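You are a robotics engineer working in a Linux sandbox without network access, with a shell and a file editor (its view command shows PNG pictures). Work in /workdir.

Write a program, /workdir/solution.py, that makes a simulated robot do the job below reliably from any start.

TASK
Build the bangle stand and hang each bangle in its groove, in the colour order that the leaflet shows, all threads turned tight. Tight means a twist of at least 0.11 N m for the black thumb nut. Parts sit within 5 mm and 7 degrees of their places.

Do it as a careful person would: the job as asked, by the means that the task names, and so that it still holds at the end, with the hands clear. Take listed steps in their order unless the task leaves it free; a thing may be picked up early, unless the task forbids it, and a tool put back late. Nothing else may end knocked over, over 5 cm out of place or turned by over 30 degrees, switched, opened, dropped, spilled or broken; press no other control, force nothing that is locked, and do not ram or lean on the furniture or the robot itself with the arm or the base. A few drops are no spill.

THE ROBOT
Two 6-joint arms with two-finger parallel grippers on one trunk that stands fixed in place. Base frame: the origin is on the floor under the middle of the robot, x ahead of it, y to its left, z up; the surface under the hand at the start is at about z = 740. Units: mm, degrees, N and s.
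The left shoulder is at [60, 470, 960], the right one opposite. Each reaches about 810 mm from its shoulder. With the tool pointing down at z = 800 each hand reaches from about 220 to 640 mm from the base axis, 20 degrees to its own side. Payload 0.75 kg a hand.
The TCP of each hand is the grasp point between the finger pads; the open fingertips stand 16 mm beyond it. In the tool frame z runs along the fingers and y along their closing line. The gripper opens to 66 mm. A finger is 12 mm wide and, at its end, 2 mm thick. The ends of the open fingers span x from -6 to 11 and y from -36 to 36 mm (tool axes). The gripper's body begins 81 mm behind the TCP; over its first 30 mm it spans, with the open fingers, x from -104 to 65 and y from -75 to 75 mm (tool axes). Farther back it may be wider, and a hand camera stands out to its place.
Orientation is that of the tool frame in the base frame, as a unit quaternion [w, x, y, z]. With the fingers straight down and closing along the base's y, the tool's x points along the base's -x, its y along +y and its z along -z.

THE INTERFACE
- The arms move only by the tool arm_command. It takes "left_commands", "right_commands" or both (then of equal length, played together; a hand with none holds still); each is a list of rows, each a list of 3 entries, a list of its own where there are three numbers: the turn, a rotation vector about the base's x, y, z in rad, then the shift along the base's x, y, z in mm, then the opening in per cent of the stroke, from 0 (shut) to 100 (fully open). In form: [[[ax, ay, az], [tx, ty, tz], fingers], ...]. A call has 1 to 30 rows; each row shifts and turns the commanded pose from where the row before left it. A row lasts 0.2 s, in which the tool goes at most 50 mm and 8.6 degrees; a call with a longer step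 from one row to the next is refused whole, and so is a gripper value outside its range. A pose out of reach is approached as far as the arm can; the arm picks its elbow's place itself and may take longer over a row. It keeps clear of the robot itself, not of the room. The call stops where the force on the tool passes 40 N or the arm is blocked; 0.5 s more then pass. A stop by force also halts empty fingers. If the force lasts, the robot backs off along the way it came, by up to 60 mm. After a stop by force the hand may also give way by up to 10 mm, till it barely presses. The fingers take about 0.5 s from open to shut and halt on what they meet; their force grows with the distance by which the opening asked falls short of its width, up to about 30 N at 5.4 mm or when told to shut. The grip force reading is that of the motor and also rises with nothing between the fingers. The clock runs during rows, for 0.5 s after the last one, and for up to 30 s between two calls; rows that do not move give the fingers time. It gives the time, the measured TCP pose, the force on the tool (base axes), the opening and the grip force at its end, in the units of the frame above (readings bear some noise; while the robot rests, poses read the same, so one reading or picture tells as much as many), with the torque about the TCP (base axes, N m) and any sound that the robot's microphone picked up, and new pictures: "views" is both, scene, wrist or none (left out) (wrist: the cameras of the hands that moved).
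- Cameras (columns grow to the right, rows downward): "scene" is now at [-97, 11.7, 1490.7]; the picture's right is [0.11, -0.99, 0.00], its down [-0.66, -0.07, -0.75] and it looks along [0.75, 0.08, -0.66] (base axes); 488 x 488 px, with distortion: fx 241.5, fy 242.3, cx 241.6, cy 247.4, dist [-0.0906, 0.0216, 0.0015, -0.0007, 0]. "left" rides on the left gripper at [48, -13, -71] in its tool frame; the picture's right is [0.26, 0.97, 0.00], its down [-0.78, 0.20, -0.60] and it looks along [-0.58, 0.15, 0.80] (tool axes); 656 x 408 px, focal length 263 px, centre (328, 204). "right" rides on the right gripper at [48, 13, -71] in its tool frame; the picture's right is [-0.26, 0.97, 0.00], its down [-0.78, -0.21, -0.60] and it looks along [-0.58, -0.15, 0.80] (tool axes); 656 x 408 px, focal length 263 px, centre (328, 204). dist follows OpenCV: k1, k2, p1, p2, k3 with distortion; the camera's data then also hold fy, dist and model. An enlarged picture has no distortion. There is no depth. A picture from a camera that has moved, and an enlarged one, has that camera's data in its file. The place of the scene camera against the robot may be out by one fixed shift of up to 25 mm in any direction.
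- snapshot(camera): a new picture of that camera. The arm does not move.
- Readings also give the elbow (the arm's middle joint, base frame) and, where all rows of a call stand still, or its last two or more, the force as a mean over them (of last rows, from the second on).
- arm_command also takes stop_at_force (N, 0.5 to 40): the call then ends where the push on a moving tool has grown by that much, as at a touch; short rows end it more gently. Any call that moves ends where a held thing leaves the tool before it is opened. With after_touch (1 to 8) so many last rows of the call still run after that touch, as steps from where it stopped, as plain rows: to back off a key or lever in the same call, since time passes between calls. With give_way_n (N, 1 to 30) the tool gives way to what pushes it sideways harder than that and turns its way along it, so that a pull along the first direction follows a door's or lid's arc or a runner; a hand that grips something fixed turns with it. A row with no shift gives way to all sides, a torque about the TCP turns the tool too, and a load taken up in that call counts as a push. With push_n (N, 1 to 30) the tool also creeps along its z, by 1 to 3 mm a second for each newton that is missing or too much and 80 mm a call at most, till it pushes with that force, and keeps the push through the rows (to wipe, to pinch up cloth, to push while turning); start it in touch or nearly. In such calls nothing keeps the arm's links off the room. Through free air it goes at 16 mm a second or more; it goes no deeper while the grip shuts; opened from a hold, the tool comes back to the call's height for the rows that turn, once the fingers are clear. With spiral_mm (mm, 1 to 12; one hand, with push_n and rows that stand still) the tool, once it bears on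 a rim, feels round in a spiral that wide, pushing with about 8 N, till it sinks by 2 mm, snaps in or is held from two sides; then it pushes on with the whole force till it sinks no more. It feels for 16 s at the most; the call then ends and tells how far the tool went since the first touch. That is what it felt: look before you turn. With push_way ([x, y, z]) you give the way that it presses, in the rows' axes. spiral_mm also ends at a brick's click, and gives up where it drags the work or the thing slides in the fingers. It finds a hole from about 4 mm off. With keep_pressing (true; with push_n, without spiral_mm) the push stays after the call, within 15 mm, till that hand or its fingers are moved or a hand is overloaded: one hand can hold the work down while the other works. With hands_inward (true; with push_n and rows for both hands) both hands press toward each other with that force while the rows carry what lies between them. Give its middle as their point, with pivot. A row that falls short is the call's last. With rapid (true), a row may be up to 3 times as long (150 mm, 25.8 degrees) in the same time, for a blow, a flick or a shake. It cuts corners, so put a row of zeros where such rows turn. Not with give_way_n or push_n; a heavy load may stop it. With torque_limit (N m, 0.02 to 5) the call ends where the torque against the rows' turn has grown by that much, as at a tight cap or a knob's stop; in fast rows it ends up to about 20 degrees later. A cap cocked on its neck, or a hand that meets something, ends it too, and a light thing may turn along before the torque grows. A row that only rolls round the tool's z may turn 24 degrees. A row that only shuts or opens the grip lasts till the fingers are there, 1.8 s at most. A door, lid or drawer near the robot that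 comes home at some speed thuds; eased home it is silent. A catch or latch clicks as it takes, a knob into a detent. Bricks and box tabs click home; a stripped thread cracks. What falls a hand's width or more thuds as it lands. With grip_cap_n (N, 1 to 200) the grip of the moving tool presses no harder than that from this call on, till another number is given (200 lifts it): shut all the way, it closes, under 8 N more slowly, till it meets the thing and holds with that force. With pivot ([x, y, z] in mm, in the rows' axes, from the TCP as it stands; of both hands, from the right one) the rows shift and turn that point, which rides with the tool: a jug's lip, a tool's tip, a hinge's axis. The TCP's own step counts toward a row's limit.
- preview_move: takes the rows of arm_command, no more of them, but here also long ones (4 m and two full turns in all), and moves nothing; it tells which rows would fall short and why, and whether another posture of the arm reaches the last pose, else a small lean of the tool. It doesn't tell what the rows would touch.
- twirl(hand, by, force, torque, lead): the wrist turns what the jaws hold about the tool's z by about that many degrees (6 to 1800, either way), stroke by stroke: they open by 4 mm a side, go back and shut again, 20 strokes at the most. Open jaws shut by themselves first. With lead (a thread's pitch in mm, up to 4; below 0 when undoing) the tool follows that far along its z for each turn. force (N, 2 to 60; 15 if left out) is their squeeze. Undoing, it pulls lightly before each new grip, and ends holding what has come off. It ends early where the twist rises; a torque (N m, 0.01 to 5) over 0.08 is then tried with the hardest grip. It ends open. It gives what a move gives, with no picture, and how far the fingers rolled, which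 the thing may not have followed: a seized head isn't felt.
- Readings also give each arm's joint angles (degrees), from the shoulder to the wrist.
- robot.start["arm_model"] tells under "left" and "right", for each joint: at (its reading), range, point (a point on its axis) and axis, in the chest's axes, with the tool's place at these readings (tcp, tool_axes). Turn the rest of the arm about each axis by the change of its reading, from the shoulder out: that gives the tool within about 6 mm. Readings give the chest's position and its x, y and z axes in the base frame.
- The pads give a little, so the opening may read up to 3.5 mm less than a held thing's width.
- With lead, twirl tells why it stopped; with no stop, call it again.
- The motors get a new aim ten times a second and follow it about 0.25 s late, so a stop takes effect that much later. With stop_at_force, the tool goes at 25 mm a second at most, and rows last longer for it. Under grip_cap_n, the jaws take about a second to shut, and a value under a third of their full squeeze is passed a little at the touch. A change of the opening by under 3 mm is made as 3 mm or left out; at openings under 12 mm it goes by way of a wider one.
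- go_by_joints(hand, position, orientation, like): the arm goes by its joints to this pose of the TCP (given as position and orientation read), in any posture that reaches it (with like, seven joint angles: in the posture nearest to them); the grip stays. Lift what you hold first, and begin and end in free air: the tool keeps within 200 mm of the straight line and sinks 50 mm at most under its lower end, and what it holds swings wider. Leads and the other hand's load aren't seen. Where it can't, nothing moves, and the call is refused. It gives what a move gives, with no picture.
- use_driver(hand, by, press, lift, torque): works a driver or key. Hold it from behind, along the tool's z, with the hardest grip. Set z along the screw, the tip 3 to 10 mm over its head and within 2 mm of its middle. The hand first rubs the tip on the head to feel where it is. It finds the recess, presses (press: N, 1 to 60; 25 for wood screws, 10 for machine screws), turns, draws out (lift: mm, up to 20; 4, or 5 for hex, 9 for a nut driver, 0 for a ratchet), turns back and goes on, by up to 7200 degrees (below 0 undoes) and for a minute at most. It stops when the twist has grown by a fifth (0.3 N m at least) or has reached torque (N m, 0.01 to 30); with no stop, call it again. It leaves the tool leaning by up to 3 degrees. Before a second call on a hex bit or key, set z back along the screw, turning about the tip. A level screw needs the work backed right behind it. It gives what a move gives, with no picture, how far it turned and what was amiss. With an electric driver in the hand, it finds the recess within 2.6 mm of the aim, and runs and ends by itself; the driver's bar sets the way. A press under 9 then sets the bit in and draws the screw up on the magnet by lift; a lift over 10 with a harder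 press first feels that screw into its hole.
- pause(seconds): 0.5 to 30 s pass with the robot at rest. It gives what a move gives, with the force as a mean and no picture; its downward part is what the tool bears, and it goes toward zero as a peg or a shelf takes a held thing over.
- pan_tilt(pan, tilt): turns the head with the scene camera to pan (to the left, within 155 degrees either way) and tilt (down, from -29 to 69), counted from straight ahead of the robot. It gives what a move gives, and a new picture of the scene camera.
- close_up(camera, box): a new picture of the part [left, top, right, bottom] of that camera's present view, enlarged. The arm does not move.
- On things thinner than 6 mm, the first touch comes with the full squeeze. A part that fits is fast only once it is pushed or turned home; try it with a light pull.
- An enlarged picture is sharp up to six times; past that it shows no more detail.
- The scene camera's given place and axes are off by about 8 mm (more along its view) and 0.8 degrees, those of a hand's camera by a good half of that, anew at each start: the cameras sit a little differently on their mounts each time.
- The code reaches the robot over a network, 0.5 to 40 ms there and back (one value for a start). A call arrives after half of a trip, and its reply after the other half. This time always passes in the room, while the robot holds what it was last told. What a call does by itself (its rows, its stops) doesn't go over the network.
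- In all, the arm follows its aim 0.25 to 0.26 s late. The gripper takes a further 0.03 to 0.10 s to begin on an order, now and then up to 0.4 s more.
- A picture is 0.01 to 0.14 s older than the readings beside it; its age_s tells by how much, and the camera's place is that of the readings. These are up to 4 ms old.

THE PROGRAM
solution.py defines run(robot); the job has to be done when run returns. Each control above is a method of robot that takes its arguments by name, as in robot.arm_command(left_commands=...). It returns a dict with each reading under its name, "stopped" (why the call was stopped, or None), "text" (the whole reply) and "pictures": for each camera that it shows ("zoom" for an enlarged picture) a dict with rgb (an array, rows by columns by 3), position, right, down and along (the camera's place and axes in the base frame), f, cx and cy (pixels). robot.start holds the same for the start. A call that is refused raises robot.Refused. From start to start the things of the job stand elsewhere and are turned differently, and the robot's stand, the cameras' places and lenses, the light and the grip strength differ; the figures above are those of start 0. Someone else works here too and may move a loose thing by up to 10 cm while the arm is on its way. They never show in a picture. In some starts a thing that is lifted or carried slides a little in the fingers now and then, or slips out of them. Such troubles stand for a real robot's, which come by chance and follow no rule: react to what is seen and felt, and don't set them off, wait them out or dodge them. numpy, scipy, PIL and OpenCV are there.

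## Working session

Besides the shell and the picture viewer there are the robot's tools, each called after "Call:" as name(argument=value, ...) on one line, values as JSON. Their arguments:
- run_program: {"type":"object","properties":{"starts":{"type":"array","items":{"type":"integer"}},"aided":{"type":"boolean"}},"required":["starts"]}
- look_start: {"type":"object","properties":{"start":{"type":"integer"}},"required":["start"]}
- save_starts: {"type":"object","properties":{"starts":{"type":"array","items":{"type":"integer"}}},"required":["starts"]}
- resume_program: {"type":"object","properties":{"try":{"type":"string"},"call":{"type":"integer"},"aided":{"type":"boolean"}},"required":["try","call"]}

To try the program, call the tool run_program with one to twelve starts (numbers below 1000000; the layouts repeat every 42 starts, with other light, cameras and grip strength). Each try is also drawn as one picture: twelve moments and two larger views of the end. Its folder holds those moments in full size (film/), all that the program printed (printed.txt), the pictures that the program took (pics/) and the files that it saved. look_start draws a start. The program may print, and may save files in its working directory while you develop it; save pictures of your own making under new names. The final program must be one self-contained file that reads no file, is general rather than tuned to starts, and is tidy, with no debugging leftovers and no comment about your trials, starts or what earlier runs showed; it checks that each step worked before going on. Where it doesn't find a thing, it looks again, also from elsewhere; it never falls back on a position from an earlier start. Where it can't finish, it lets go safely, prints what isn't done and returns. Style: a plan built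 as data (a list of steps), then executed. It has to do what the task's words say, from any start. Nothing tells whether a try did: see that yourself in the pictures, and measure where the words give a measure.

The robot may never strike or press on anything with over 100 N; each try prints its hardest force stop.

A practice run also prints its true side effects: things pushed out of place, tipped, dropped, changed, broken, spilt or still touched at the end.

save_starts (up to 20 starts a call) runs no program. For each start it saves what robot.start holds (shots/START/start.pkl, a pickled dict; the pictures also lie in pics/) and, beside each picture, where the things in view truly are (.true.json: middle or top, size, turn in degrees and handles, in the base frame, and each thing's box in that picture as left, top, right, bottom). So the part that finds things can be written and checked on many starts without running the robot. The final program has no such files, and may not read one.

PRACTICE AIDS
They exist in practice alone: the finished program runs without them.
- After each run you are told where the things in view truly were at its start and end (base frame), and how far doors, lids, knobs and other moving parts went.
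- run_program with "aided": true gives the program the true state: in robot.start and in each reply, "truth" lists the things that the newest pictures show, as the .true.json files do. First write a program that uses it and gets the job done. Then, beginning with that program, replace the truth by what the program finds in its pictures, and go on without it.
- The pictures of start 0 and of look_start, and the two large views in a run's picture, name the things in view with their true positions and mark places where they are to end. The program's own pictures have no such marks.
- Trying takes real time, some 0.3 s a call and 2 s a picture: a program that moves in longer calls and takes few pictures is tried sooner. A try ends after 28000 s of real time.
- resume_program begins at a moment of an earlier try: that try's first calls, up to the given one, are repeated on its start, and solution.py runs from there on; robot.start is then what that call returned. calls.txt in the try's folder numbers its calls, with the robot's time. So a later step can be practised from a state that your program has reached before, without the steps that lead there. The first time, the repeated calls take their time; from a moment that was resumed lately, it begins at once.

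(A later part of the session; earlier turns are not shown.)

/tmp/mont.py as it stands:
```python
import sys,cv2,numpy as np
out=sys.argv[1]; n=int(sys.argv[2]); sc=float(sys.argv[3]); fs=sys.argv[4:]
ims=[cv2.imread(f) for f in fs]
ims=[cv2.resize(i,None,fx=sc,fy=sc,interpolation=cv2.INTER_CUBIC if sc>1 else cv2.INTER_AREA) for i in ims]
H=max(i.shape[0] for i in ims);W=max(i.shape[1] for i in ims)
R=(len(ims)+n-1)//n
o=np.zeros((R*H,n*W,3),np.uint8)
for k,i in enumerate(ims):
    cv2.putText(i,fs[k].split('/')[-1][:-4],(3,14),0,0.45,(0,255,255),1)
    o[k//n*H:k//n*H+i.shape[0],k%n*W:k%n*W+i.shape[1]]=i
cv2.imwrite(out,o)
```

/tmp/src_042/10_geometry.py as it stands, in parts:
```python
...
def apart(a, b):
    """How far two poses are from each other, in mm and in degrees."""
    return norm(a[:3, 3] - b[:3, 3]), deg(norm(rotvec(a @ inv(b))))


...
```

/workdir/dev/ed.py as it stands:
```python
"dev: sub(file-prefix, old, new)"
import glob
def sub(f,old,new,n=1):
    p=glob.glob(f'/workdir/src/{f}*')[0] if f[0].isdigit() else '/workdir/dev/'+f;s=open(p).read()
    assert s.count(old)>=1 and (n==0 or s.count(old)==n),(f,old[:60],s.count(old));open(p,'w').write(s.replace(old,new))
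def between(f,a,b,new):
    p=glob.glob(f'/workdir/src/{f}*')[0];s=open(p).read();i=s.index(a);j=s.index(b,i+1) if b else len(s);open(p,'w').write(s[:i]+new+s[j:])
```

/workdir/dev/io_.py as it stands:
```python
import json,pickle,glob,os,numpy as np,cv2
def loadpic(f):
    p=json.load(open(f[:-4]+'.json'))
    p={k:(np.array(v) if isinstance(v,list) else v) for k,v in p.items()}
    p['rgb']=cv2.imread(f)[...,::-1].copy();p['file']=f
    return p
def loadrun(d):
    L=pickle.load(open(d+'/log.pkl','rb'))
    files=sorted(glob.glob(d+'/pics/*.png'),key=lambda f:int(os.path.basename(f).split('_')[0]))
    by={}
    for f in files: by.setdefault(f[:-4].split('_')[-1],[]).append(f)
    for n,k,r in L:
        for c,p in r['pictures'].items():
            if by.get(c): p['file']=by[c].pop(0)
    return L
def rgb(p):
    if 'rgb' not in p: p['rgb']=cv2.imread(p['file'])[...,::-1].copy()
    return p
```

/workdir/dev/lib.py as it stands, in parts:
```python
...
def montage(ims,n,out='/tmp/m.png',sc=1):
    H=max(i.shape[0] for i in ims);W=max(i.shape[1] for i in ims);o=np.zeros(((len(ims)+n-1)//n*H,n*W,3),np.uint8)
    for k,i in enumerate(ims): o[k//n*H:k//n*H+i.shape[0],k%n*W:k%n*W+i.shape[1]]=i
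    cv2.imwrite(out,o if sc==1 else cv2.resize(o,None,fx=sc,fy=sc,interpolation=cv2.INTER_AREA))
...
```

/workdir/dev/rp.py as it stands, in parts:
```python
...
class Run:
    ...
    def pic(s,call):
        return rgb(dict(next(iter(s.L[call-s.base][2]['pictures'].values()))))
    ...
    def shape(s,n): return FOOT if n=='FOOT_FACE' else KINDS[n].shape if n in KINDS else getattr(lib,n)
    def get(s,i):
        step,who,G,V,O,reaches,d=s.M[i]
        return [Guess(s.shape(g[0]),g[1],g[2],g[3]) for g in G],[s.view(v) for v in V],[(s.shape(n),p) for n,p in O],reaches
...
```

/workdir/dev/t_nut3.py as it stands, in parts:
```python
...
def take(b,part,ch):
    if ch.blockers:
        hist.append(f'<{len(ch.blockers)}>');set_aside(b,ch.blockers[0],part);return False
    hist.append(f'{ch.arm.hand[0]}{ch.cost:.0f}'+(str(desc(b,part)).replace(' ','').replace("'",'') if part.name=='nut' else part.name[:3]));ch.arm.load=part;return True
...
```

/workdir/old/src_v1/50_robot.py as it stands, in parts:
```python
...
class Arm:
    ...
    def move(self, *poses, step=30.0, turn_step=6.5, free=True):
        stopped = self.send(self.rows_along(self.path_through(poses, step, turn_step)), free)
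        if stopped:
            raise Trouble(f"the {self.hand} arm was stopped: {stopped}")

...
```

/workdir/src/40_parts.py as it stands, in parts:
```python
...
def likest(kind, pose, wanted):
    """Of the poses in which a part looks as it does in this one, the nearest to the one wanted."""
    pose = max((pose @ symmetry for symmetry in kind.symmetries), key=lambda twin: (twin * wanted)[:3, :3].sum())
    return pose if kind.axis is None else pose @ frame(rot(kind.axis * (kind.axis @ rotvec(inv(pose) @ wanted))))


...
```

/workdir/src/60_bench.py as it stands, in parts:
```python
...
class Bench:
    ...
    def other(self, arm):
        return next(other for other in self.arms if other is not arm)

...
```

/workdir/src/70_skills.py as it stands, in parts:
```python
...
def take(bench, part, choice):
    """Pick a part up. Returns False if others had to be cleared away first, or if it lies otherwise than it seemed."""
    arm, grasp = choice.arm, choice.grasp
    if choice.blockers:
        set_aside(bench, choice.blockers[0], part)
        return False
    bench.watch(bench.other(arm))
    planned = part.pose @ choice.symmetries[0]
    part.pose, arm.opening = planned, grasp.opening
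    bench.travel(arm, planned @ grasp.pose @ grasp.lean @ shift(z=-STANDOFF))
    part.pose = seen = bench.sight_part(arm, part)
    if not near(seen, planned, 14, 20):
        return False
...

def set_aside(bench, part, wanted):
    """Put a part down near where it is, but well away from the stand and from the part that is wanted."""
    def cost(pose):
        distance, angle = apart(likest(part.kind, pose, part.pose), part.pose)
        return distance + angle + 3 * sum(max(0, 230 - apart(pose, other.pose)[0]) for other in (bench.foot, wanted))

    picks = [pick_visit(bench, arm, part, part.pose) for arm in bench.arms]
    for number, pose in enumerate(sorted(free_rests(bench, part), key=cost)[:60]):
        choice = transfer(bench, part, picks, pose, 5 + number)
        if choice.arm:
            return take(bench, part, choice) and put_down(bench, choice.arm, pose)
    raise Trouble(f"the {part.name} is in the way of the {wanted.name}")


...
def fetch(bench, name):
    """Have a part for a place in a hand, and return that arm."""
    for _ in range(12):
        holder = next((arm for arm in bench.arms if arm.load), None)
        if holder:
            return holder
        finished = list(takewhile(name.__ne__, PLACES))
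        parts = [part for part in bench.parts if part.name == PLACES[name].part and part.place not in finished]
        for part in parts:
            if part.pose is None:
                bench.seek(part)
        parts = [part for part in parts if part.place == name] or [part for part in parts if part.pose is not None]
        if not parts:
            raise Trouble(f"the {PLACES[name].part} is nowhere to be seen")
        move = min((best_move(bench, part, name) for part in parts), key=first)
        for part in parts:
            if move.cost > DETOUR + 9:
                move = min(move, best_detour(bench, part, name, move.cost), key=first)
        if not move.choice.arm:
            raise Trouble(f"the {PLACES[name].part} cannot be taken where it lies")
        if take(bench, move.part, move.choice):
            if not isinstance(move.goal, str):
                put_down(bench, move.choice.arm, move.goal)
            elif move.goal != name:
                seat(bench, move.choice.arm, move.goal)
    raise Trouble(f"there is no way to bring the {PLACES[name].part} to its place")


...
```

```bash
cd /workdir; cat > /tmp/e6.py <<'EOF'
from ed import *
sub('70','''def set_aside(bench, part, wanted):
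    """Put a part down near where it is, but well away from the stand and from the part that is wanted."""
    def cost(pose):
        distance, angle = apart(likest(part.kind, pose, part.pose), part.pose)
        return distance + angle + 3 * sum(max(0, 230 - apart(pose, other.pose)[0]) for other in (bench.foot, wanted))
''','''def set_aside(bench, part):
    """Put a bangle down near where it is, but well away from the stand and from the other parts."""
    others = [other.pose for other in bench.parts if other.pose is not None and not other.name.endswith("bangle")]

    def cost(pose):
        distance, angle = apart(likest(part.kind, pose, part.pose), part.pose)
        return distance + angle + 4 * max(0, 220 - min(apart(pose, other)[0] for other in others))
''')
sub('70','''f"the {part.name} is in the way of the {wanted.name}"''','''f"the {part.name} is in the way and cannot be moved"''')
sub('70','set_aside(bench, choice.blockers[0], part)','set_aside(bench, choice.blockers[0])')
sub('70','if move.cost > DETOUR + 9:','if move.cost > DETOUR + 7:')
sub('t_nut3.py','set_aside(b,ch.blockers[0],part)','set_aside(b,ch.blockers[0])')
EOF
/tmp/py /tmp/e6.py; (/tmp/py t_nut3.py 0 11 6 35 33 22 9 > /tmp/a0.txt 2>&1 &) ; cat src/30_vision.py | sed -n 1,357p
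```

```text
# ------------------------------------------------------------------ vision

EXACT = spread(1e-3, 1e-2)
WOOD_HUE, DARK_HUE = np.array([1.0, 0.0, -1.0]), np.full(3, -0.5)


def camera_pose(picture):
    u, _, vt = np.linalg.svd(np.array([picture["right"], picture["down"], picture["along"]]).T)
    return frame(u @ vt, picture["position"])


def white_point(rgb):
    pixels = rgb[::4, ::4].reshape(-1, 3).astype(float)
    light = pixels.mean(1)
    plain = (light > 90) & (pixels.max(1) < 250) & (np.ptp(pixels, axis=1) < 0.25 * light)
    return np.median(pixels[plain] / light[plain, None], axis=0) if plain.sum() > 100 else np.ones(3)


def sample(image, pixels):
    grid = pixels.reshape(pixels.shape[0], -1, 2).astype(np.float32)
    out = cv2.remap(image, grid[..., 0], grid[..., 1], cv2.INTER_LINEAR, borderMode=cv2.BORDER_REPLICATE)
    return out.reshape(pixels.shape[:-1] + image.shape[2:])


def plane_points(pose, half, step):
    """A grid on the x-y plane of a frame, with its rows along y."""
    x, y = np.meshgrid(*(np.arange(-int(h / step), int(h / step) + 1) * step for h in np.broadcast_to(half, 2)))
    return put(pose, np.stack([x, y, 0 * x], -1))


class View:
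    """A picture without distortion, white balanced. slack is the covariance of its camera's pose."""

    def __init__(self, picture, pose, white):
        self.pose, self.f, self.slack = pose, picture["f"], EXACT
        self.centre = np.array([picture["cx"], picture["cy"]]) - 0.5
        self.image = cv2.GaussianBlur((picture["rgb"] / white).astype(np.float32), (0, 0), 0.7)
        self.size = np.array(self.image.shape[1::-1])
        self.blind, self.cleaned = np.zeros(self.image.shape[:2], np.uint8), {0: self.image}

    @property
    def eye(self):
        return self.pose[:3, 3]

    def without_print(self, radius):
        """The picture with thin dark strokes wiped out."""
        if radius not in self.cleaned:
            self.cleaned[radius] = cv2.morphologyEx(self.image, cv2.MORPH_CLOSE, np.ones((2 * radius + 1,) * 2))
        return self.cleaned[radius]

    def depth(self, points):
        return (np.asarray(points) - self.eye) @ self.pose[:3, 2]

    def project(self, points):
        local = put(inv(self.pose), points)
        return self.centre + self.f * local[..., :2] / np.maximum(local[..., 2:], 1e-3)

    def rays(self, pixels):
        flat = (np.asarray(pixels, float) - self.centre) / self.f
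        return np.concatenate([flat, np.ones(flat.shape[:-1] + (1,))], -1) @ self.pose[:3, :3].T

    def onto(self, points, height):
        """Where the lines of sight through these points cross a level plane."""
        rays = points - self.eye
        return self.eye + rays * (height - self.eye[2]) / np.minimum(rays[..., 2:], -1)

    def shows(self, pixels, margin=3):
        inside = ((pixels >= margin) & (pixels <= self.size - 1 - margin)).all(-1)
        index = np.clip(np.round(pixels), 0, self.size - 1).astype(int)
        return inside & (self.blind[index[..., 1], index[..., 0]] == 0)

    def cover(self, shape, pose, grow):
        """Mark as blind what a shape hides."""
        ray = put(pose, shape.middle) - self.eye
        span = np.arcsin(min(1.0, shape.radius / norm(ray))) + np.arctan(norm(self.size) / 2 / self.f)
        if angle_between(ray, self.rays(self.size / 2)) > deg(span) + 5:
            return
        columns, rows = np.meshgrid(np.arange(1.5, self.size[0], 4), np.arange(1.5, self.size[1], 4))
        ends = put(inv(pose), self.eye + 3000 * self.rays(np.stack([columns, rows], -1)))
        hidden = shape.hides(ends, put(inv(pose), self.eye), grow).astype(np.uint8)
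        self.blind |= cv2.resize(hidden, tuple(self.size), interpolation=cv2.INTER_NEAREST)

    def plan(self, pose, half, step):
        """The picture as it falls on the x-y plane of a frame, and where it is valid."""
        pixels = self.project(plane_points(pose, half, step))
        return sample(self.image, pixels), self.shows(pixels)

    def overlaps(self, shape, pose, other, place):
        """Whether two shapes may overlap in this view."""
        rays = [put(pose, shape.middle) - self.eye, put(place, other.middle) - self.eye]
        spans = [np.arcsin(min(1.0, body.radius / norm(ray))) for body, ray in zip((shape, other), rays)]
        return angle_between(*rays) < deg(sum(spans))


def edge_peaks(view, skin, points, along, outward, kind, reach):
    """For each model edge point, the picture edge found along its normal within reach pixels."""
    pixel = view.project(points)
    tangent = unit(view.project(points + 0.1 * along) - pixel)
    normal = tangent[:, ::-1] * [-1, 1]
    normal *= np.where(((view.project(points + 0.1 * outward) - pixel) * normal).sum(1) < 0, -1, 1)[:, None]
    step = 0.5 if reach <= 6 else 1.0
    offsets = np.arange(-reach - 4, reach + 4.01, step)
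    grid = (pixel[:, None, None] + offsets[None, :, None, None] * normal[:, None, None]
            + np.array([-1.5, 0, 1.5])[None, None, :, None] * tangent[:, None, None])
    colour = sample(view.without_print(round(skin.stroke * view.f / view.depth(points[0]) / 2)), grid).mean(2)

    def beside(values, pixels):
        return np.roll(values, -int(pixels / step), axis=1)

    drop = beside(colour, -1) - beside(colour, 1)
    inner, outer, matter = beside(colour, -3), beside(colour, 3), (skin.rim or skin.material)(colour)
    own, other = beside(matter, -3), beside(matter, 3)
    if skin.hue is None:
        outline, differs = 0.5 * norm(drop, axis=-1), ~other | (norm(outer - inner, axis=-1) > 30)
    else:
        outline, differs = drop @ skin.hue, outer @ skin.hue < inner @ skin.hue - 0.4 * np.abs(inner @ skin.hue)
    kind = kind[:, None]
    strength = np.choose(kind, [outline, 0.5 * np.abs(drop.mean(-1)), 0.5 * drop.mean(-1)])
    creased = (own | other) & (np.abs(offsets) < 3) if skin.hue is None else own & other
    fits = np.choose(kind, [own & differs, creased, own & (outer.mean(-1) < 0.75 * inner.mean(-1))])
    peak = (strength >= beside(strength, step)) & (strength > beside(strength, -step)) & (strength > 3)
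    score = np.where(peak & fits & (np.abs(offsets) <= reach),
                     np.minimum(strength, 25) * np.exp(-0.5 * (offsets / reach) ** 2), 0)
    row, best = np.arange(len(points)), score.argmax(1)
    before, here, after = (strength[row, best + i] for i in (-1, 0, 1))
    fine = np.clip(0.5 * (before - after) / np.minimum(before - 2 * here + after, -1e-6), -1, 1)
    found = pixel + (offsets[best] + step * fine)[:, None] * normal
    return found, normal, (score[row, best] > 0) & view.shows(found)


def visible_edges(shape, skin, pose, view, others, margin):
    rows = shape.edges(skin, put(inv(pose), view.eye))
    points = put(pose, rows[:, :3])
    end_on = np.abs((unit(points - view.eye) @ pose[:3, :3] * rows[:, 3:6]).sum(1)) > 0.97
    keep = (view.depth(points) > 20) & view.shows(view.project(points), -margin) & ~end_on
    rows, points = rows[keep], points[keep]
    keep, sight = np.ones(len(rows), bool), unit(points - view.eye)
    for other, place in others:
        if view.overlaps(shape, pose, other, place):
            back = inv(place)
            keep &= ~other.hides(put(back, points - 2 * sight), put(back, view.eye), 0.7)
            if other.skins and other.skins[0].material is skin.material:
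                for solid in other.skins[0].solids:
                    before = solid.hides(put(back, points), put(back, points + 600 * sight))
                    rows[before & (rows[:, 9] == OUTLINE), 9] = CREASE
    return rows[keep]


class Guess:
    """A shape at a supposed pose. doubt is the covariance of its twist about a point.

    After a match, share tells how much of its visible outline was found, and count at how many edge points.
    """

    def __init__(self, shape, pose, doubt, about=None, nudge=IDENTITY):
        self.shape, self.start, self.doubt, self.motion = shape, pose, doubt, nudge
        self.about = pose[:3, 3] if about is None else about
        self.share, self.count, self.info = 0.0, 0, None

    @property
    def pose(self):
        return self.motion @ self.start

    def fit(self, views, others=(), reaches=(12, 6, 3, 2)):
        match([self], views, others, reaches)
        return self


def best_fit(guesses, enough):
    """The first guess that has this share of its outline, else the best of all; the first one wins a near tie."""
    tried = []
    for guess in guesses:
        if guess.share >= enough:
            return guess
        tried.append(guess)
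    return max(tried, key=lambda guess: guess.share ** 2 * guess.count * (1.1 if guess is tried[0] else 1))


def traces(guesses, view, drift, others, reach):
    """The picture edges near those of the guessed shapes; reach is in units of at least a pixel and half a mm."""
    for number, guess in enumerate(guesses):
        pose = drift @ guess.pose
        grain = np.clip(view.f / max(view.depth(put(pose, guess.shape.middle)), 50) / 2, 1, 3)
        pixels = max(3, round(reach * grain))
        around = [(shape, drift @ place)
                  for shape, place in list(others) + [(g.shape, g.pose) for g in guesses if g is not guess]]
        for skin in guess.shape.skins:
            rows = visible_edges(guess.shape, skin, pose, view, around, pixels - 6)
            if len(rows):
                turn, kind = pose[:3, :3].T, rows[:, 9].astype(int)
                found, normal, good = edge_peaks(view, skin, put(pose, rows[:, :3]), rows[:, 3:6] @ turn,
                                                 rows[:, 6:9] @ turn, kind, pixels)
                yield number, rows[good, :3], kind[good], found[good], normal[good] / grain, ((kind == OUTLINE).sum(), len(kind))


def match(guesses, views, others=(), reaches=(12, 6, 3, 2)):
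    """Move the guesses, and the views within their slack, till the shapes' edges lie on those in the pictures.

    others are (shape, pose) pairs that may be in the way. Returns, for each view, the motion that takes true
    places to where that view shows them.
    """
    drifts = [Guess(None, IDENTITY, view.slack, guesses[0].about) for view in views]
    unknowns = guesses + drifts
    prior = block_diag(*[np.linalg.inv(unknown.doubt) for unknown in unknowns])
    for reach in reaches:
        seen = [(index, view, trace) for index, (view, drift) in enumerate(zip(views, drifts), len(guesses))
                for trace in traces(guesses, view, drift.motion, others, reach)]
        for step in range(5):
            scale, tally = max(0.5, 0.5 * reach * 0.6 ** step), np.zeros((len(guesses), 4), int)
            centres = [put(unknown.motion, unknown.about) for unknown in unknowns]
            info = np.zeros_like(prior)
            push = -prior @ np.concatenate([twist(unknown.motion, unknown.about) for unknown in unknowns])
            for index, view, (number, points, kind, found, normal, totals) in seen:
                points = put(unknowns[index].motion @ guesses[number].pose, points)
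                local = put(inv(view.pose), points)
                miss = ((found - view.project(points)) * normal).sum(1)
                slope = np.c_[normal, -(normal * local[:, :2]).sum(1) / local[:, 2]] * view.f / local[:, 2:]
                slope = slope @ view.pose[:3, :3].T
                slope = np.hstack([np.c_[np.cross(points - centres[i], slope), slope] for i in (number, index)])
                weight = np.where(kind == LIP, 0.3, 1) / (1 + (miss / scale) ** 2) ** 2 / max(1, scale) ** 2
                used = np.r_[6 * number:6 * number + 6, 6 * index:6 * index + 6]
                info[np.ix_(used, used)] += slope.T @ (slope * weight[:, None])
                push[used] += slope.T @ (weight * miss)
                close = np.abs(miss) < 1.5
                tally[number] += close.sum(), (close & (kind == OUTLINE)).sum(), *totals
            changes = np.linalg.solve(info + prior, push).reshape(-1, 6)
            for unknown, centre, change in zip(unknowns, centres, changes):
                unknown.motion = frame(None, change[3:]) @ turn_about(centre, change[:3]) @ unknown.motion
    for number, (guess, (count, hits, outlines, edges)) in enumerate(zip(guesses, tally)):
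        guess.count, guess.share = count, max(hits / max(outlines, 12), count / max(edges, 12))
        guess.info = info[6 * number:6 * number + 6, 6 * number:6 * number + 6]
    return [drift.motion for drift in drifts]


def slide_onto(shape, pose, view, reach):
    """The pose swung about the camera so that the shape covers most of its material, within reach pixels."""
    shrink, skin = max(1.0, reach / 20), shape.skins[0]
    size = (view.size / shrink).astype(int)
    mask = mask_of(skin.solids, pose, lambda points: view.project(points) / shrink, size)
    template = 2.0 * mask - cv2.dilate(mask, np.ones((11, 11), np.uint8))
    score = np.where(skin.material(view.image), 1.0, np.where(view.image.mean(-1) > 60, -1.0, 0)) * (view.blind == 0)
    pad = int(reach / shrink)
    score = np.pad(cv2.resize(score, tuple(size), interpolation=cv2.INTER_AREA), pad)
    fits = cv2.matchTemplate(score.astype(np.float32), template.astype(np.float32), cv2.TM_CCORR)
    fits *= 1 - 0.03 * (np.mgrid[-1:1:fits.shape[0] * 1j, -1:1:fits.shape[1] * 1j] ** 2).sum(0)
    moved = (np.array(cv2.minMaxLoc(fits)[3]) - pad) * shrink
    middle = np.argwhere(mask).mean(0)[::-1] * shrink if mask.any() else view.centre
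    return turn_about(view.eye, np.cross(unit(view.rays(middle)), unit(view.rays(middle + moved)))) @ pose


def evidence(view, skin, others, distance):
    """A map of a skin's material: 1 where it shows, 0 where it does not, between where known things may hide it."""
    shown, hidden = skin.material(view.image) & (view.blind == 0), view.blind > 0
    if skin.hue is DARK_HUE:
        grey, size = view.image.mean(-1), int(min(36 * view.f / distance, 250))
        shown &= grey < 0.48 * cv2.blur(cv2.morphologyEx(grey, cv2.MORPH_CLOSE, np.ones((size, size))), (size, size))
    for shape, pose in others:
        if shape.skins and view.depth(put(pose, shape.corners)).min() > 20:
            hidden |= mask_of(shape.solids, pose, view.project, view.size) > 0
            for theirs in shape.skins:
                if theirs.material is skin.material:
                    shown &= cv2.dilate(mask_of(theirs.solids, pose, view.project, view.size), np.ones((5, 5))) == 0
    return np.where(shown, 1.0, 0.4 * hidden).astype(np.float32)


def templates(shape, pose, view, centre, step):
    """For each skin, its picture on the level plane through centre, less a band around the whole shape."""
    half = int(np.abs(view.onto(put(pose, shape.corners), centre[2]) - centre).max().clip(0, 300) / step) + 7
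    masks = [mask_of(skin.solids, pose, lambda points: (view.onto(points, centre[2]) - centre)[:, :2] / step + half,
                     [2 * half + 1] * 2) for skin in shape.skins]
    whole = np.bitwise_or.reduce(masks)
    band = cv2.dilate(whole, cv2.getStructuringElement(cv2.MORPH_ELLIPSE, (9, 9))) - whole
    insides = [mask * (np.sum(masks, axis=0) == 1) for mask in masks]
    areas = np.array([max(inside.sum(), 1) for inside in insides], float)
    return [(np.sqrt(area) / np.sqrt(areas).sum() * (inside / area - band / max(band.sum(), 1))).astype(np.float32)
            for inside, area in zip(insides, areas)]


def likeness(view, shape, poses, others=()):
    """For each pose, how much more of the shape's materials shows inside its outline than around it."""
    maps, scores = [evidence(view, skin, others, view.depth(poses[0][:3, 3])) for skin in shape.skins], []
    for pose in poses:
        centre = put(pose, shape.middle)
        patterns = templates(shape, pose, view, centre, 1.0)
        pixels = view.project(plane_points(level(centre), len(patterns[0]) // 2, 1.0))
        scores.append(sum((sample(image, pixels) * pattern).sum() for image, pattern in zip(maps, patterns)))
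    return np.array(scores)


def hollowness(view, shape, pose):
    """Above zero if the picture is dark where the shape has a hole, and below if it is not."""
    marks = shape.skins[0].marks
    lips = marks(put(inv(pose), view.eye))[:, :3] if marks else []
    if not len(lips):
        return 0.0
    middle = lips.mean(0)
    inside, around = (np.median(sample(view.image, view.project(put(pose, middle + size * (lips - middle)))))
                      for size in (0.5, 2.0))
    return 0.75 - min(inside / max(around, 1), 1)


def search(view, shape, rests, centre, reach, others=(), count=3):
    """Where a shape may lie on the level through centre and within reach of it: (likeness, pose), best first.

    A rest is a way to lie, as a pose over the support and the turns about the vertical that are worth trying.
    """
    maps = [evidence(view, skin, others, norm(centre - view.eye)) for skin in shape.skins]
    step, peaks = float(np.clip(shape.radius / 20, 1, 2.5)), []
    for rest, yaws in rests:
        middle = put(rest, shape.middle)
        tiles = int(reach * np.ptp(put(rest, shape.corners)[:, 2]) / (9 * norm(centre - view.eye))) + 1
        half = reach / tiles
        border = int(1.5 * shape.radius / step) + 8
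        for x, y in product(np.linspace(half - reach, reach - half, tiles), repeat=2):
            spot = centre + [x, y, middle[2]]
            points = plane_points(level(spot), half + border * step, step)
            pixels, inner = view.project(points), np.s_[border:-border, border:-border]
            plans = [np.where(view.shows(pixels, 0), sample(image, pixels), np.float32(0.4)) for image in maps]
            if max(plan.max() for plan in plans) < 0.9:
                continue
            poses = [level(spot, yaw) @ shift(*-middle) @ rest for yaw in yaws]
            scores = np.array([sum(cv2.filter2D(plan, -1, pattern)[inner] for plan, pattern
                                   in zip(plans, templates(shape, pose, view, spot, step))) for pose in poses])
            best = scores.max(0)
            for row, column in np.argwhere((best > 0.2) & (best == cv2.dilate(best, np.ones((15, 15))))):
                pose = shift(*points[inner][row, column] - spot) @ poses[scores[:, row, column].argmax()]
                peaks.append((float(best[row, column]), pose))
    return sorted(peaks, key=first, reverse=True)[:count]


def find_rectangle(view, material, half, inner, outer, around, reach, step, yaws):
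    """How well and where a level rectangle fits near a pose; its material reaches inner mm in from its sides."""
    size = int((norm(half) + outer) / step) + 1
    points = plane_points(around, np.add(reach, size * step), step)
    pixels, best = view.project(points), (-np.inf, None)
    shown = (material(sample(view.image, pixels)) & view.shows(pixels)).astype(np.float32)
    for yaw in yaws:
        beyond = (np.abs(plane_points(turned(z=-yaw), size * step + 0.1, step)[..., :2]) - half).max(-1)
        inside = (beyond < 0) & (beyond >= -inner)
        band = (beyond < outer) & (beyond >= -inner - outer) & ~inside
        template = (inside / inside.sum() - band / band.sum()).astype(np.float32)
        _, score, _, (column, row) = cv2.minMaxLoc(cv2.matchTemplate(shown, template, cv2.TM_CCORR))
        best = max(best, (score, level(points[row + size, column + size], yaw_of(around[:3, 0]) + yaw)), key=first)
    return best


def find_line(view, around, half, yaws, response):
    """The frame, turned about a pose, along whose y axis a response of the picture is strongest, and that strength."""
    best = (-np.inf, None)
    for yaw in yaws:
        pose = around @ turned(z=yaw)
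        colour, valid = view.plan(pose, half, 2.0)
        strength = np.median(response(colour.mean(-1)) * valid, axis=0)[5:-5]
        best = max(best, (strength.max(), pose @ shift(x=2.0 * strength.argmax() + 10 - half[0])), key=first)
    return best
```

```bash
cd /workdir; cat /tmp/a0.txt; for s in 253 255 257 262; do echo "--- $s"; grep -n -i "white\|black\|DROP" runs/042_start$s/log.txt | cut -c1-150 | head -14; done
```

```text
--- 253
417:== 23 put the white bangle in its place (call 999, sim 991, real 1923, cpu 85)
422:Trying to put the white bangle in its place: DROP white bangle at [ 318.   89. 1006.]
425:  1015   identify white bangle [467.7, 128.4, 773.8] 0.96
426:  1016   identify white bangle [234.3, 140.3, 773.8] 0.0
427:  1017   identify white bangle [271.3, 157.9, 750.0] 0.97
428:  1018   identify white bangle [425.2, 252.6, 773.8] 0.0
429:  1019   identify white bangle [470.7, 178.2, 773.8] 0.4
430:  1019 find white bangle [348.7, 139.7, 935.4] False
432:  1022   identify white bangle [249.3, 34.2, 773.8] 0.32
433:  1023   identify white bangle [250.8, 127.5, 773.8] 0.58
434:  1024   identify white bangle [250.8, 100.2, 773.8] 0.5
435:  1025   identify white bangle [249.3, 81.2, 773.8] 0.48
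436:  1026   identify white bangle [392.7, 202.6, 773.8] 0.82
437:  1026 find white bangle [348.7, 139.7, 935.4] False
--- 255
305:Trying to put the orange bangle in its place: DROP orange bangle at [ 395. -226. 1109.]
360:== 23 put the white bangle in its place (call 769, sim 788, real 1520, cpu 89)
364:Trying to put the white bangle in its place: DROP white bangle at [ 407. -205. 1090.]
367:   784   identify white bangle [290.2, -96.4, 773.8] 0.64
368:   785   identify white bangle [494.8, -114.6, 773.8] 0.69
369:   786   identify white bangle [296.2, -275.3, 773.8] 0.36
370:   787   identify white bangle [496.3, -240.4, 773.8] 0.0
371:   788   identify white bangle [462.9, -90.4, 773.8] 0.53
372:   789   identify white bangle [323.5, -113.1, 773.8] 0.64
373:   789 find white bangle [421.3, -125.9, 1057.0] False
375:   792   identify white bangle [344.7, -145.6, 773.8] 0.81
376:   793   identify white bangle [329.5, -118.3, 773.8] 0.59
377:   794   identify white bangle [493.4, -239.0, 773.8] 0.0
378:   795   identify white bangle [401.6, -195.0, 773.8] 0.0
--- 257
101:Trying to put the short post in its place: DROP short post at [518. 198. 873.]
329:Trying to put the low nut in its place: DROP nut at [426. -68. 886.]
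401:== 23 put the white bangle in its place (call 848, sim 932, real 1748, cpu 128)
412:== 24 put the black bangle in its place (call 879, sim 963, real 1816, cpu 136)
417:Trying to put the black bangle in its place: DROP black bangle at [515. -51. 992.]
420:   895   identify black bangle [519.6, -80.4, 773.8] 0.0
421:   896   identify black bangle [545.4, 121.2, 773.8] 0.0
422:   897   identify black bangle [608.9, -6.1, 773.8] 0.0
423:   898   identify black bangle [672.6, 106.0, 773.8] 0.0
424:   899   identify black bangle [405.8, -92.6, 773.8] 0.47
425:   899 find black bangle [546.0, 50.7, 941.4] False
427:   902   identify black bangle [481.5, 24.9, 773.8] 0.0
428:   903   identify black bangle [601.4, 24.9, 773.8] 0.0
429:   904   identify black bangle [425.4, -77.5, 773.8] 0.0
--- 262
401:== 23 put the white bangle in its place (call 970, sim 951, real 1909, cpu 84)
405:Trying to put the white bangle in its place: DROP white bangle at [ 423. -397. 1043.]
408:   985   identify white bangle [313.2, -192.0, 773.8] 0.65
409:   986   identify white bangle [424.0, -380.0, 773.8] 0.0
410:   987   identify white bangle [296.5, -472.5, 773.8] 0.0
411:   988   identify white bangle [425.5, -337.5, 773.8] 0.0
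412:   989   identify white bangle [378.5, -207.2, 773.8] 0.67
413:   990   identify white bangle [528.5, -440.7, 773.8] 0.0
414:   990 find white bangle [441.3, -324.7, 1009.5] False
416:   993   identify white bangle [366.2, -370.2, 773.8] 0.99
417:   994   identify white bangle [414.0, -249.6, 773.8] 0.0
418:   995   identify white bangle [341.9, -240.5, 773.8] 0.0
419:   996   identify white bangle [423.1, -335.3, 773.8] 0.0
420:   997   identify white bangle [423.1, -377.1, 773.8] 0.0
```

```bash
cd /workdir; cat > /tmp/d.py <<'EOF'
from rp import *
ims=[]
for s,name,c0,c1 in((253,'white',1013,1110),(255,'white',782,880),(257,'black',893,990)):
    R=Run(f'042_start{s}');tt=None
    for c in range(c0,min(c1,len(R.L))):
        t=R.L[c][2].get('truth');t=t.get('things',t) if isinstance(t,dict) else t
        f=[x for x in t or [] if name in x['name']]
        if f: tt=(c,f[0])
    print(s,tt)
EOF
/tmp/py /tmp/d.py; cat /tmp/a0.txt; ls runs/042_start253 | head -5;  ls runs/042_start253/film | tr '\n' ' '
```

```text
253 None
255 None
257 None
11 10s r7(94,-124,U) | <1> r4bla >626,-42 r6(69,45,U) | r2(-49,-125,R139) >426,-164 r5(-159,99,R-87) |
6 4s r4(-107,-127,R-88) | r8(-68,122,U) | <1> r0red >539,-434 r5(145,-12,U) |
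calls.txt
film
film.png
log.pkl
log.txt
00_0s.png 01_47s.png 02_94s.png 03_153s.png 04_243s.png 05_376s.png 06_609s.png 07_759s.png 08_942s.png 09_1164s.png 10_1436s.png 11_1694s.png 
```

```bash
cd /workdir; cat > /tmp/d.py <<'EOF'
from rp import *
for s,c0 in((253,1008),(255,778),(257,889)):
    R=Run(f'042_start{s}')
    print(s,[(c,R.L[c][0][:5],R.L[c][1].get('camera')) for c in range(c0,c0+14) if R.L[c][0] in('close_up','snapshot')])
EOF
/tmp/py /tmp/d.py; python /tmp/mont.py /tmp/m.png 3 0.9 runs/042_start253/film/11* runs/042_start255/film/11* runs/042_start257/film/11*
```

```text
253 [(1010, 'close', 'scene'), (1013, 'close', 'scene'), (1014, 'close', 'scene'), (1015, 'close', 'scene'), (1016, 'close', 'scene'), (1017, 'close', 'scene'), (1018, 'close', 'scene'), (1019, 'close', 'scene'), (1021, 'close', 'left')]
255 [(779, 'close', 'scene'), (782, 'close', 'scene'), (783, 'close', 'scene'), (784, 'close', 'scene'), (785, 'close', 'scene'), (786, 'close', 'scene'), (787, 'close', 'scene'), (788, 'close', 'scene'), (789, 'close', 'scene'), (791, 'close', 'right')]
257 [(890, 'close', 'scene'), (893, 'close', 'scene'), (894, 'close', 'scene'), (895, 'close', 'scene'), (896, 'close', 'scene'), (897, 'close', 'scene'), (898, 'close', 'scene'), (899, 'close', 'scene'), (901, 'close', 'left'), (902, 'close', 'left')]
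```

View /tmp/m.png

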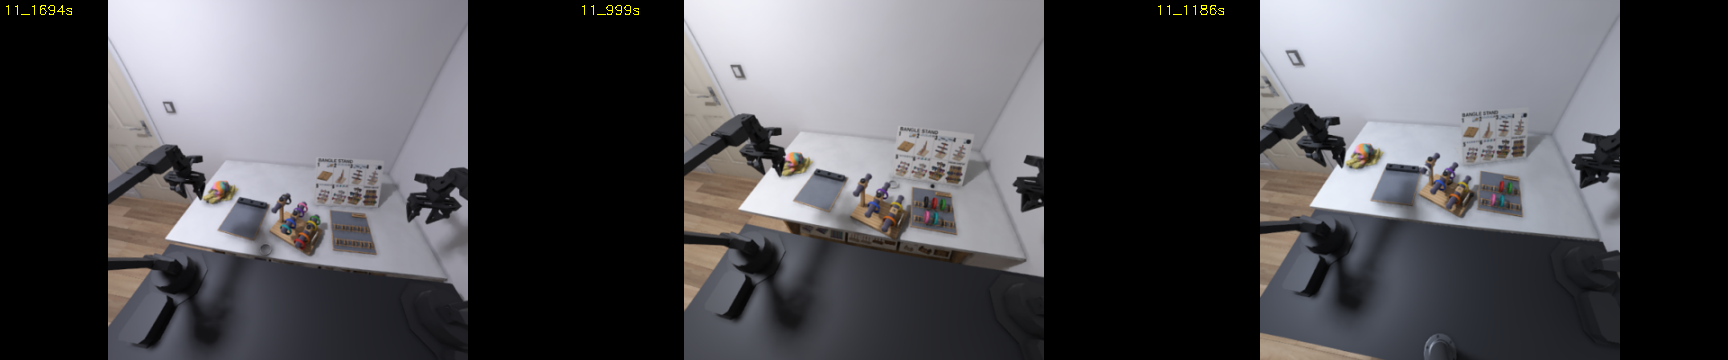

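```bash
cd /workdir; cat > /tmp/d.py <<'EOF'
from rp import *
ims=[]
for s,cs in((253,(1014,1017,1021)),(255,(783,782,791))):
    R=Run(f'042_start{s}')
    for c in cs: ims.append(cv2.resize(R.pic(c)['rgb'][...,::-1],None,fx=400/R.pic(c)['rgb'].shape[0],fy=400/R.pic(c)['rgb'].shape[0]));print(R.pic(c)['rgb'].shape,R.pic(c)['f'])
montage(ims,3)
EOF
/tmp/py /tmp/d.py
```

```text
(488, 488, 3) 1027.0
(488, 488, 3) 1212.4
(408, 656, 3) 402.7
(488, 488, 3) 1123.2
(488, 488, 3) 1273.0
(408, 656, 3) 408.6
```

View /tmp/m.png

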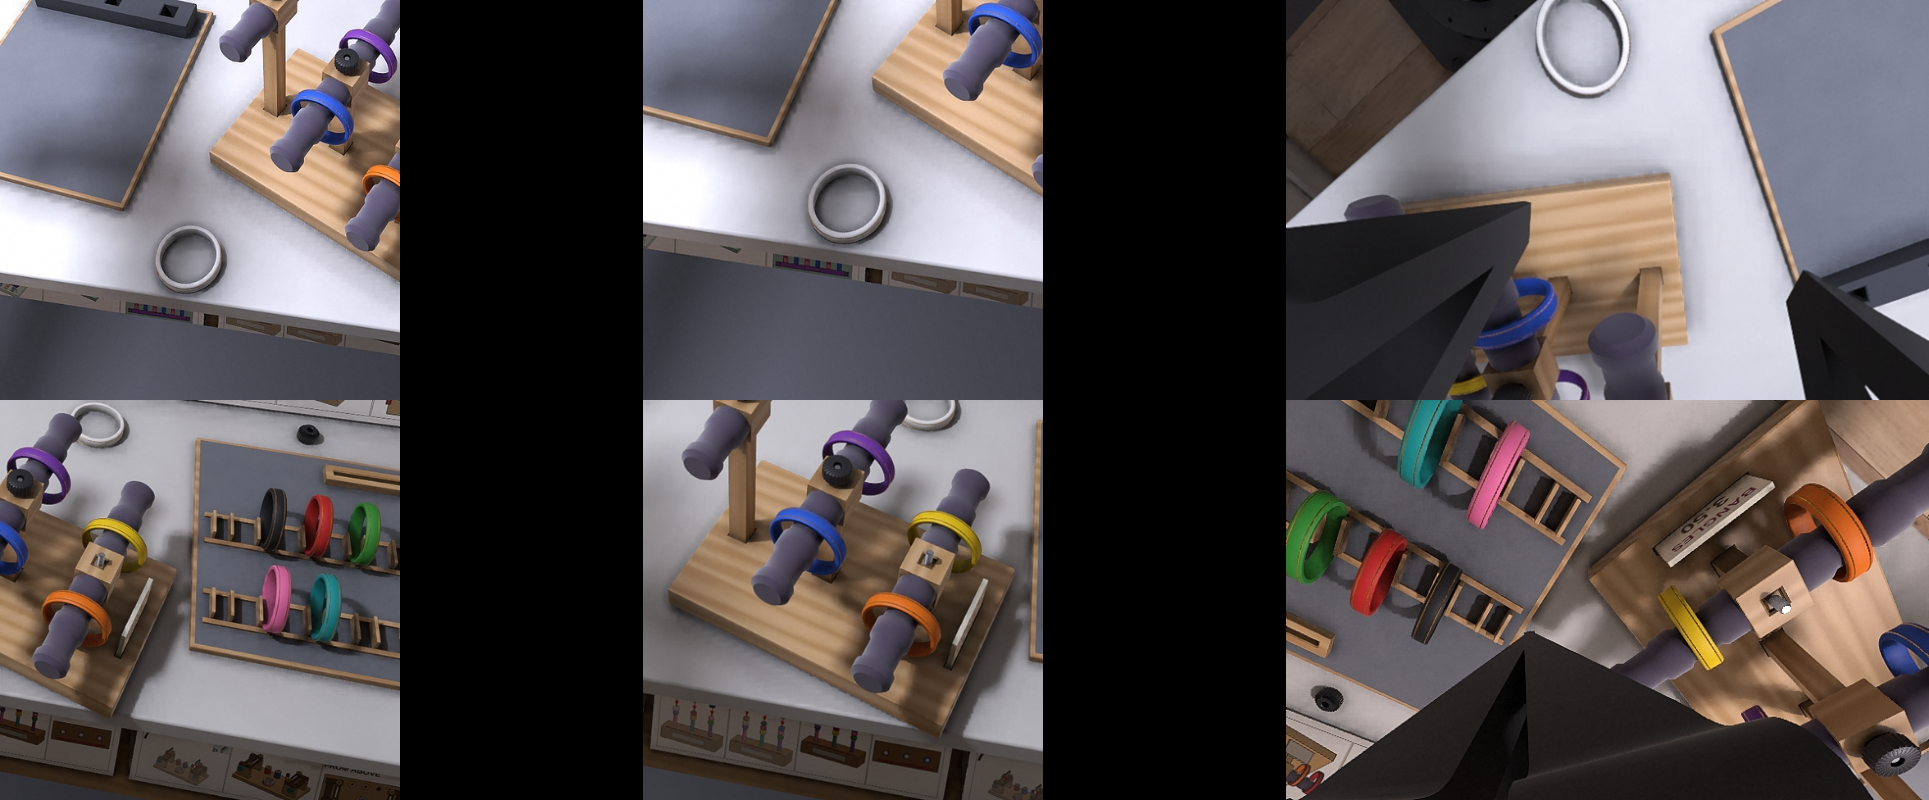

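```bash
cd /workdir; cat /tmp/a0.txt | tail -4; sed -n 1,175p src/50_robot.py
```

```text
11 10s r7(94,-124,U) | <1> r4bla >626,-42 r6(69,45,U) | r2(-49,-125,R139) >426,-164 r5(-159,99,R-87) |
6 4s r4(-107,-127,R-88) | r8(-68,122,U) | <1> r0red >539,-434 r5(145,-12,U) |


# --------------------------------------------------------- arms and cameras

STICK = rad([0.27, 0.62, 0.3, 0.15, 0.12, 0.3])      # the lag that it takes to move each joint
SAG = rad([0, -0.18, -0.07, -0.8, -1.2, 0])          # the lag that each N m of gravity adds
STIFFNESS = np.array([43, 280, 230, 50, 42, 10.4])   # N m per rad
FULL_OPENING, FULL_GRIP = 66.0, 200.0


def limited(info, noise):
    """The information that is left of a measurement once noise of this covariance is added."""
    return info @ np.linalg.inv(np.eye(len(info)) + noise @ info)


def window(camera, pose, points, margin):
    """The box of a camera's plain picture that holds these points, in the picture's own proportions."""
    local = put(inv(pose), points)
    flat = local[:, :2] / np.maximum(local[:, 2:], 1)
    k1, k2 = camera.get("dist", (0, 0))[:2]
    r2 = np.minimum((flat ** 2).sum(1, keepdims=True), 2)
    pixels = camera["f"] * flat * (1 + k1 * r2 + k2 * r2 ** 2) + [camera["cx"], camera["cy"]]
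    size = np.array(camera["rgb"].shape[1::-1], float)
    low, high = np.clip(pixels.min(0), 0, size), np.clip(pixels.max(0), 0, size)
    pad = 2 * margin * camera["f"] / max(np.median(local[:, 2]), 30)
    half = size / 2 * np.clip(((high - low + pad) / size).max(), 1 / 6, 1)
    middle = np.clip((low + high) / 2, half, size - half)
    return [float(v) for v in np.clip(np.r_[middle - half, middle + half], 0, np.tile(size, 2))]


class Head:
    """The scene camera. It stays still and fixes the frame in which all places are told."""

    def __init__(self, robot):
        self.robot, self.camera = robot, robot.start["pictures"]["scene"]
        self.pose, self.white = camera_pose(self.camera), white_point(self.camera["rgb"])

    def look(self, points, margin=25.0):
        reply = self.robot.close_up(camera="scene", box=window(self.camera, self.pose, points, margin))
        return View(reply["pictures"]["zoom"], self.pose, self.white)


class Arm:
    """One arm with its camera. Poses are true ones: the readings, corrected by what the camera has shown.

    Motions are queued by line, follow and jaws, and run by go.
    """

    def __init__(self, robot, hand, arms):
        self.robot, self.hand, self.arms = robot, hand, arms
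        self.error, self.error_cov, self.sights = NO_ERROR.copy(), np.diag(ERROR_SD ** 2), []
        self.camera = robot.start["pictures"][hand]
        self.white = white_point(self.camera["rgb"])
        self.opening, self.squeeze, self.lean, self.rows = FULL_OPENING, FULL_GRIP, np.zeros(6), []
        self.load, self.held, self.grasp = None, None, None
        self.goal, self.failures = IDENTITY, []
        self.read(robot.start)
        self.mount = frame((inv(self.reading) @ camera_pose(self.camera))[:3, :3], [47.8, 12.8 * SIDE[hand], -70.7])
        self.command = self.sent = self.aim(self.q, 0)

    def read(self, reply):
        w, x, y, z = reply[self.hand + "_orientation"]
        self.q = self.end = rad(np.delete(reply[self.hand + "_joint angles"], 2))
        told = frame(Rotation.from_quat([x, y, z, w]).as_matrix(), reply[self.hand + "_position"])
        self.reading = frame(blend(told, links(self.hand, self.q)[-1], 0.5)[:3, :3], told[:3, 3])
        self.width, self.moment = reply[self.hand + "_width"], np.array(reply[self.hand + "_moment"])

    def corrected(self, q, reading):
        return self.links_at(q)[-1] @ inv(links(self.hand, q)[-1]) @ reading

    def links_at(self, q):
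        return true_links(self.hand, q, self.error)

    @property
    def pose(self):
        return self.corrected(self.q, self.reading)

    @property
    def shoulder(self):
        return SHOULDER[self.hand] + self.error[6:9]

    def true_mount(self):
        return self.mount @ frame(rot(self.error[19:22]), self.error[22:25])

    def bodies(self, q=None, width=None):
        """The fingers, palm, forearm and upper arm as (shape, pose) pairs: now, or at other joint angles."""
        frames = self.links_at(self.q if q is None else q)
        tool = self.pose if q is None else frames[-1]
        return [(fingers(round(width or self.width)), tool), (PALM[self.hand], tool),
                (ARM_LINK, frames[2]), (ARM_LINK, frames[1])]

    def joints_for(self, pose):
        """The readings at which the tool truly is at this pose; None if it cannot get there."""
        reading = frame(pose[:3, :3], pose[:3, 3] - self.error[6:9] - 25 * unit(pose[:3, 3] - self.shoulder))
        for _ in range(4):
            q = solve_joints(self.hand, reading)
            if q is None:
                return None
            reading = reading @ inv(self.links_at(q)[-1]) @ pose
        return solve_joints(self.hand, reading)

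    def allows(self, q, spare=0.0):
        """Whether joint angles are within their range by some degrees, and keep the hand off the robot's deck."""
        if q is None or (q < JOINT_RANGE[:, 0] + rad(spare)).any() or (q > JOINT_RANGE[:, 1] - rad(spare)).any():
            return False
        return (put(links(self.hand, q)[-1], HAND_POINTS[self.hand])[:, ::2] - DECK).max(1).min() > 3 * spare

    def deck_edge(self):
        """The true x of the deck's edge, between the arms."""
        q = solve_joints(self.hand, tool_pose([240, 0, 860]))
        return DECK[0] + (self.links_at(q)[-1] - links(self.hand, q)[-1])[0, 3]

    def slopes(self, q, point):
        """The twist at a point for a unit turn of each joint."""
        axes, origins = joint_axes(self.hand, self.links_at(q))
        return np.c_[axes, np.cross(axes, point - origins)].T

    # The camera

    def look(self, points=None, margin=15.0):
        if points is None:
            picture = self.robot.snapshot(camera=self.hand)["pictures"][self.hand]
        else:
            area = window(self.camera, self.pose @ self.true_mount(), points, margin)
            picture = self.robot.close_up(camera=self.hand, box=area)["pictures"]["zoom"]
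        view = View(picture, self.pose @ self.true_mount(), self.white)
        view.cover(fingers(round(self.width)), self.pose, 2.0)
        return view

    def sight_fingers(self):
        """Learn how the camera sits on the hand from views of the fingertips against a light ground."""
        for opening in (FULL_OPENING, 26):
            width = self.jaws(opening).go().width
            self.fit_fingers(self.look(put(self.pose, [[3, -width / 2, 12], [3, width / 2, 12]]), 16), width)
        self.jaws(FULL_OPENING).go()

    def fit_fingers(self, view, width):
        view.pose, view.blind[:] = self.true_mount(), 0
        tips = Shape(Skin([finger(side, width, 18) for side in (-1, 1)], is_dark, DARK_HUE))
        starts = [shift(*depth * unit(tips.middle - view.eye)) for depth in (-6, 0, 6)]
        starts = [shift(*put(slide_onto(tips, start, view, 90), tips.middle) - tips.middle) for start in starts]
        guesses = [Guess(tips, start, spread(0.5, 5), view.eye).fit([view], (), (8, 5, 3, 2, 1)) for start in starts]
        guess = max(guesses, key=lambda guess: guess.share)
        if guess.share > 0.7:
            self.sights.append((None, None, inv(guess.pose) @ view.pose, limited(guess.info, spread(0.15, 0.15))))
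            self.calibrate()

    def camera_slopes(self, q, reading):
        """The camera's pose (in the tool's frame, if q is None) and its twist for a unit of each error."""
        if q is None:
            camera = self.true_mount()
            return camera, np.c_[np.zeros((6, 19)), np.kron(np.eye(2), camera[:3, :3])]
        camera, frames = self.corrected(q, reading) @ self.true_mount(), self.links_at(q)
        joints = self.slopes(q, camera[:3, 3]).T
        base = np.c_[np.eye(3), np.cross(np.eye(3), camera[:3, 3] - frames[0][:3, 3])]
        slides = [np.r_[0, 0, 0, way] for way in (EX, EY, EZ, frames[1][:3, 2], frames[2][:3, 2], frames[4][:3, 2])]
        sags = joints[1:] * gravity_torque(self.hand, q)[1:, None]
        return camera, np.vstack([joints, slides[:3], base[:2], slides[3:], sags,
                                  np.kron(np.eye(2), camera[:3, :3].T)]).T

    def sight(self, shape, pose, others=()):
        """Learn the arm's errors from a view of a shape whose pose is known. Returns whether it was seen."""
        noise, (_, slopes) = spread(0.06, 0.35), self.camera_slopes(self.q, self.reading)
        prior = slopes @ self.error_cov @ slopes.T + noise
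        doubt = self.camera["f"] * np.sqrt(np.trace(prior[:3, :3]) + np.trace(prior[3:, 3:]) / 200 ** 2)
        view = self.look() if doubt > 6 else self.look(put(pose, shape.corners), 20)
        starts = [pose]
        if doubt > 6:
            way = unit(put(pose, shape.middle) - view.eye)
            starts = (slide_onto(shape, shift(*depth * way) @ turn_about(view.eye, rad(roll) * way) @ pose, view,
                                 min(90, 2.5 * doubt)) for depth, roll in product((0, -20, 20), (0, -4, 4)))
        reaches = (24, 12, 6, 4, 3) if doubt > 6 else (14, 7, 4, 3)
        guess = best_fit((Guess(shape, start, 2 * prior, view.eye).fit([view], others, reaches) for start in starts), 0.95)
        if guess.count < 60 or guess.share < 0.82:
            return False
```

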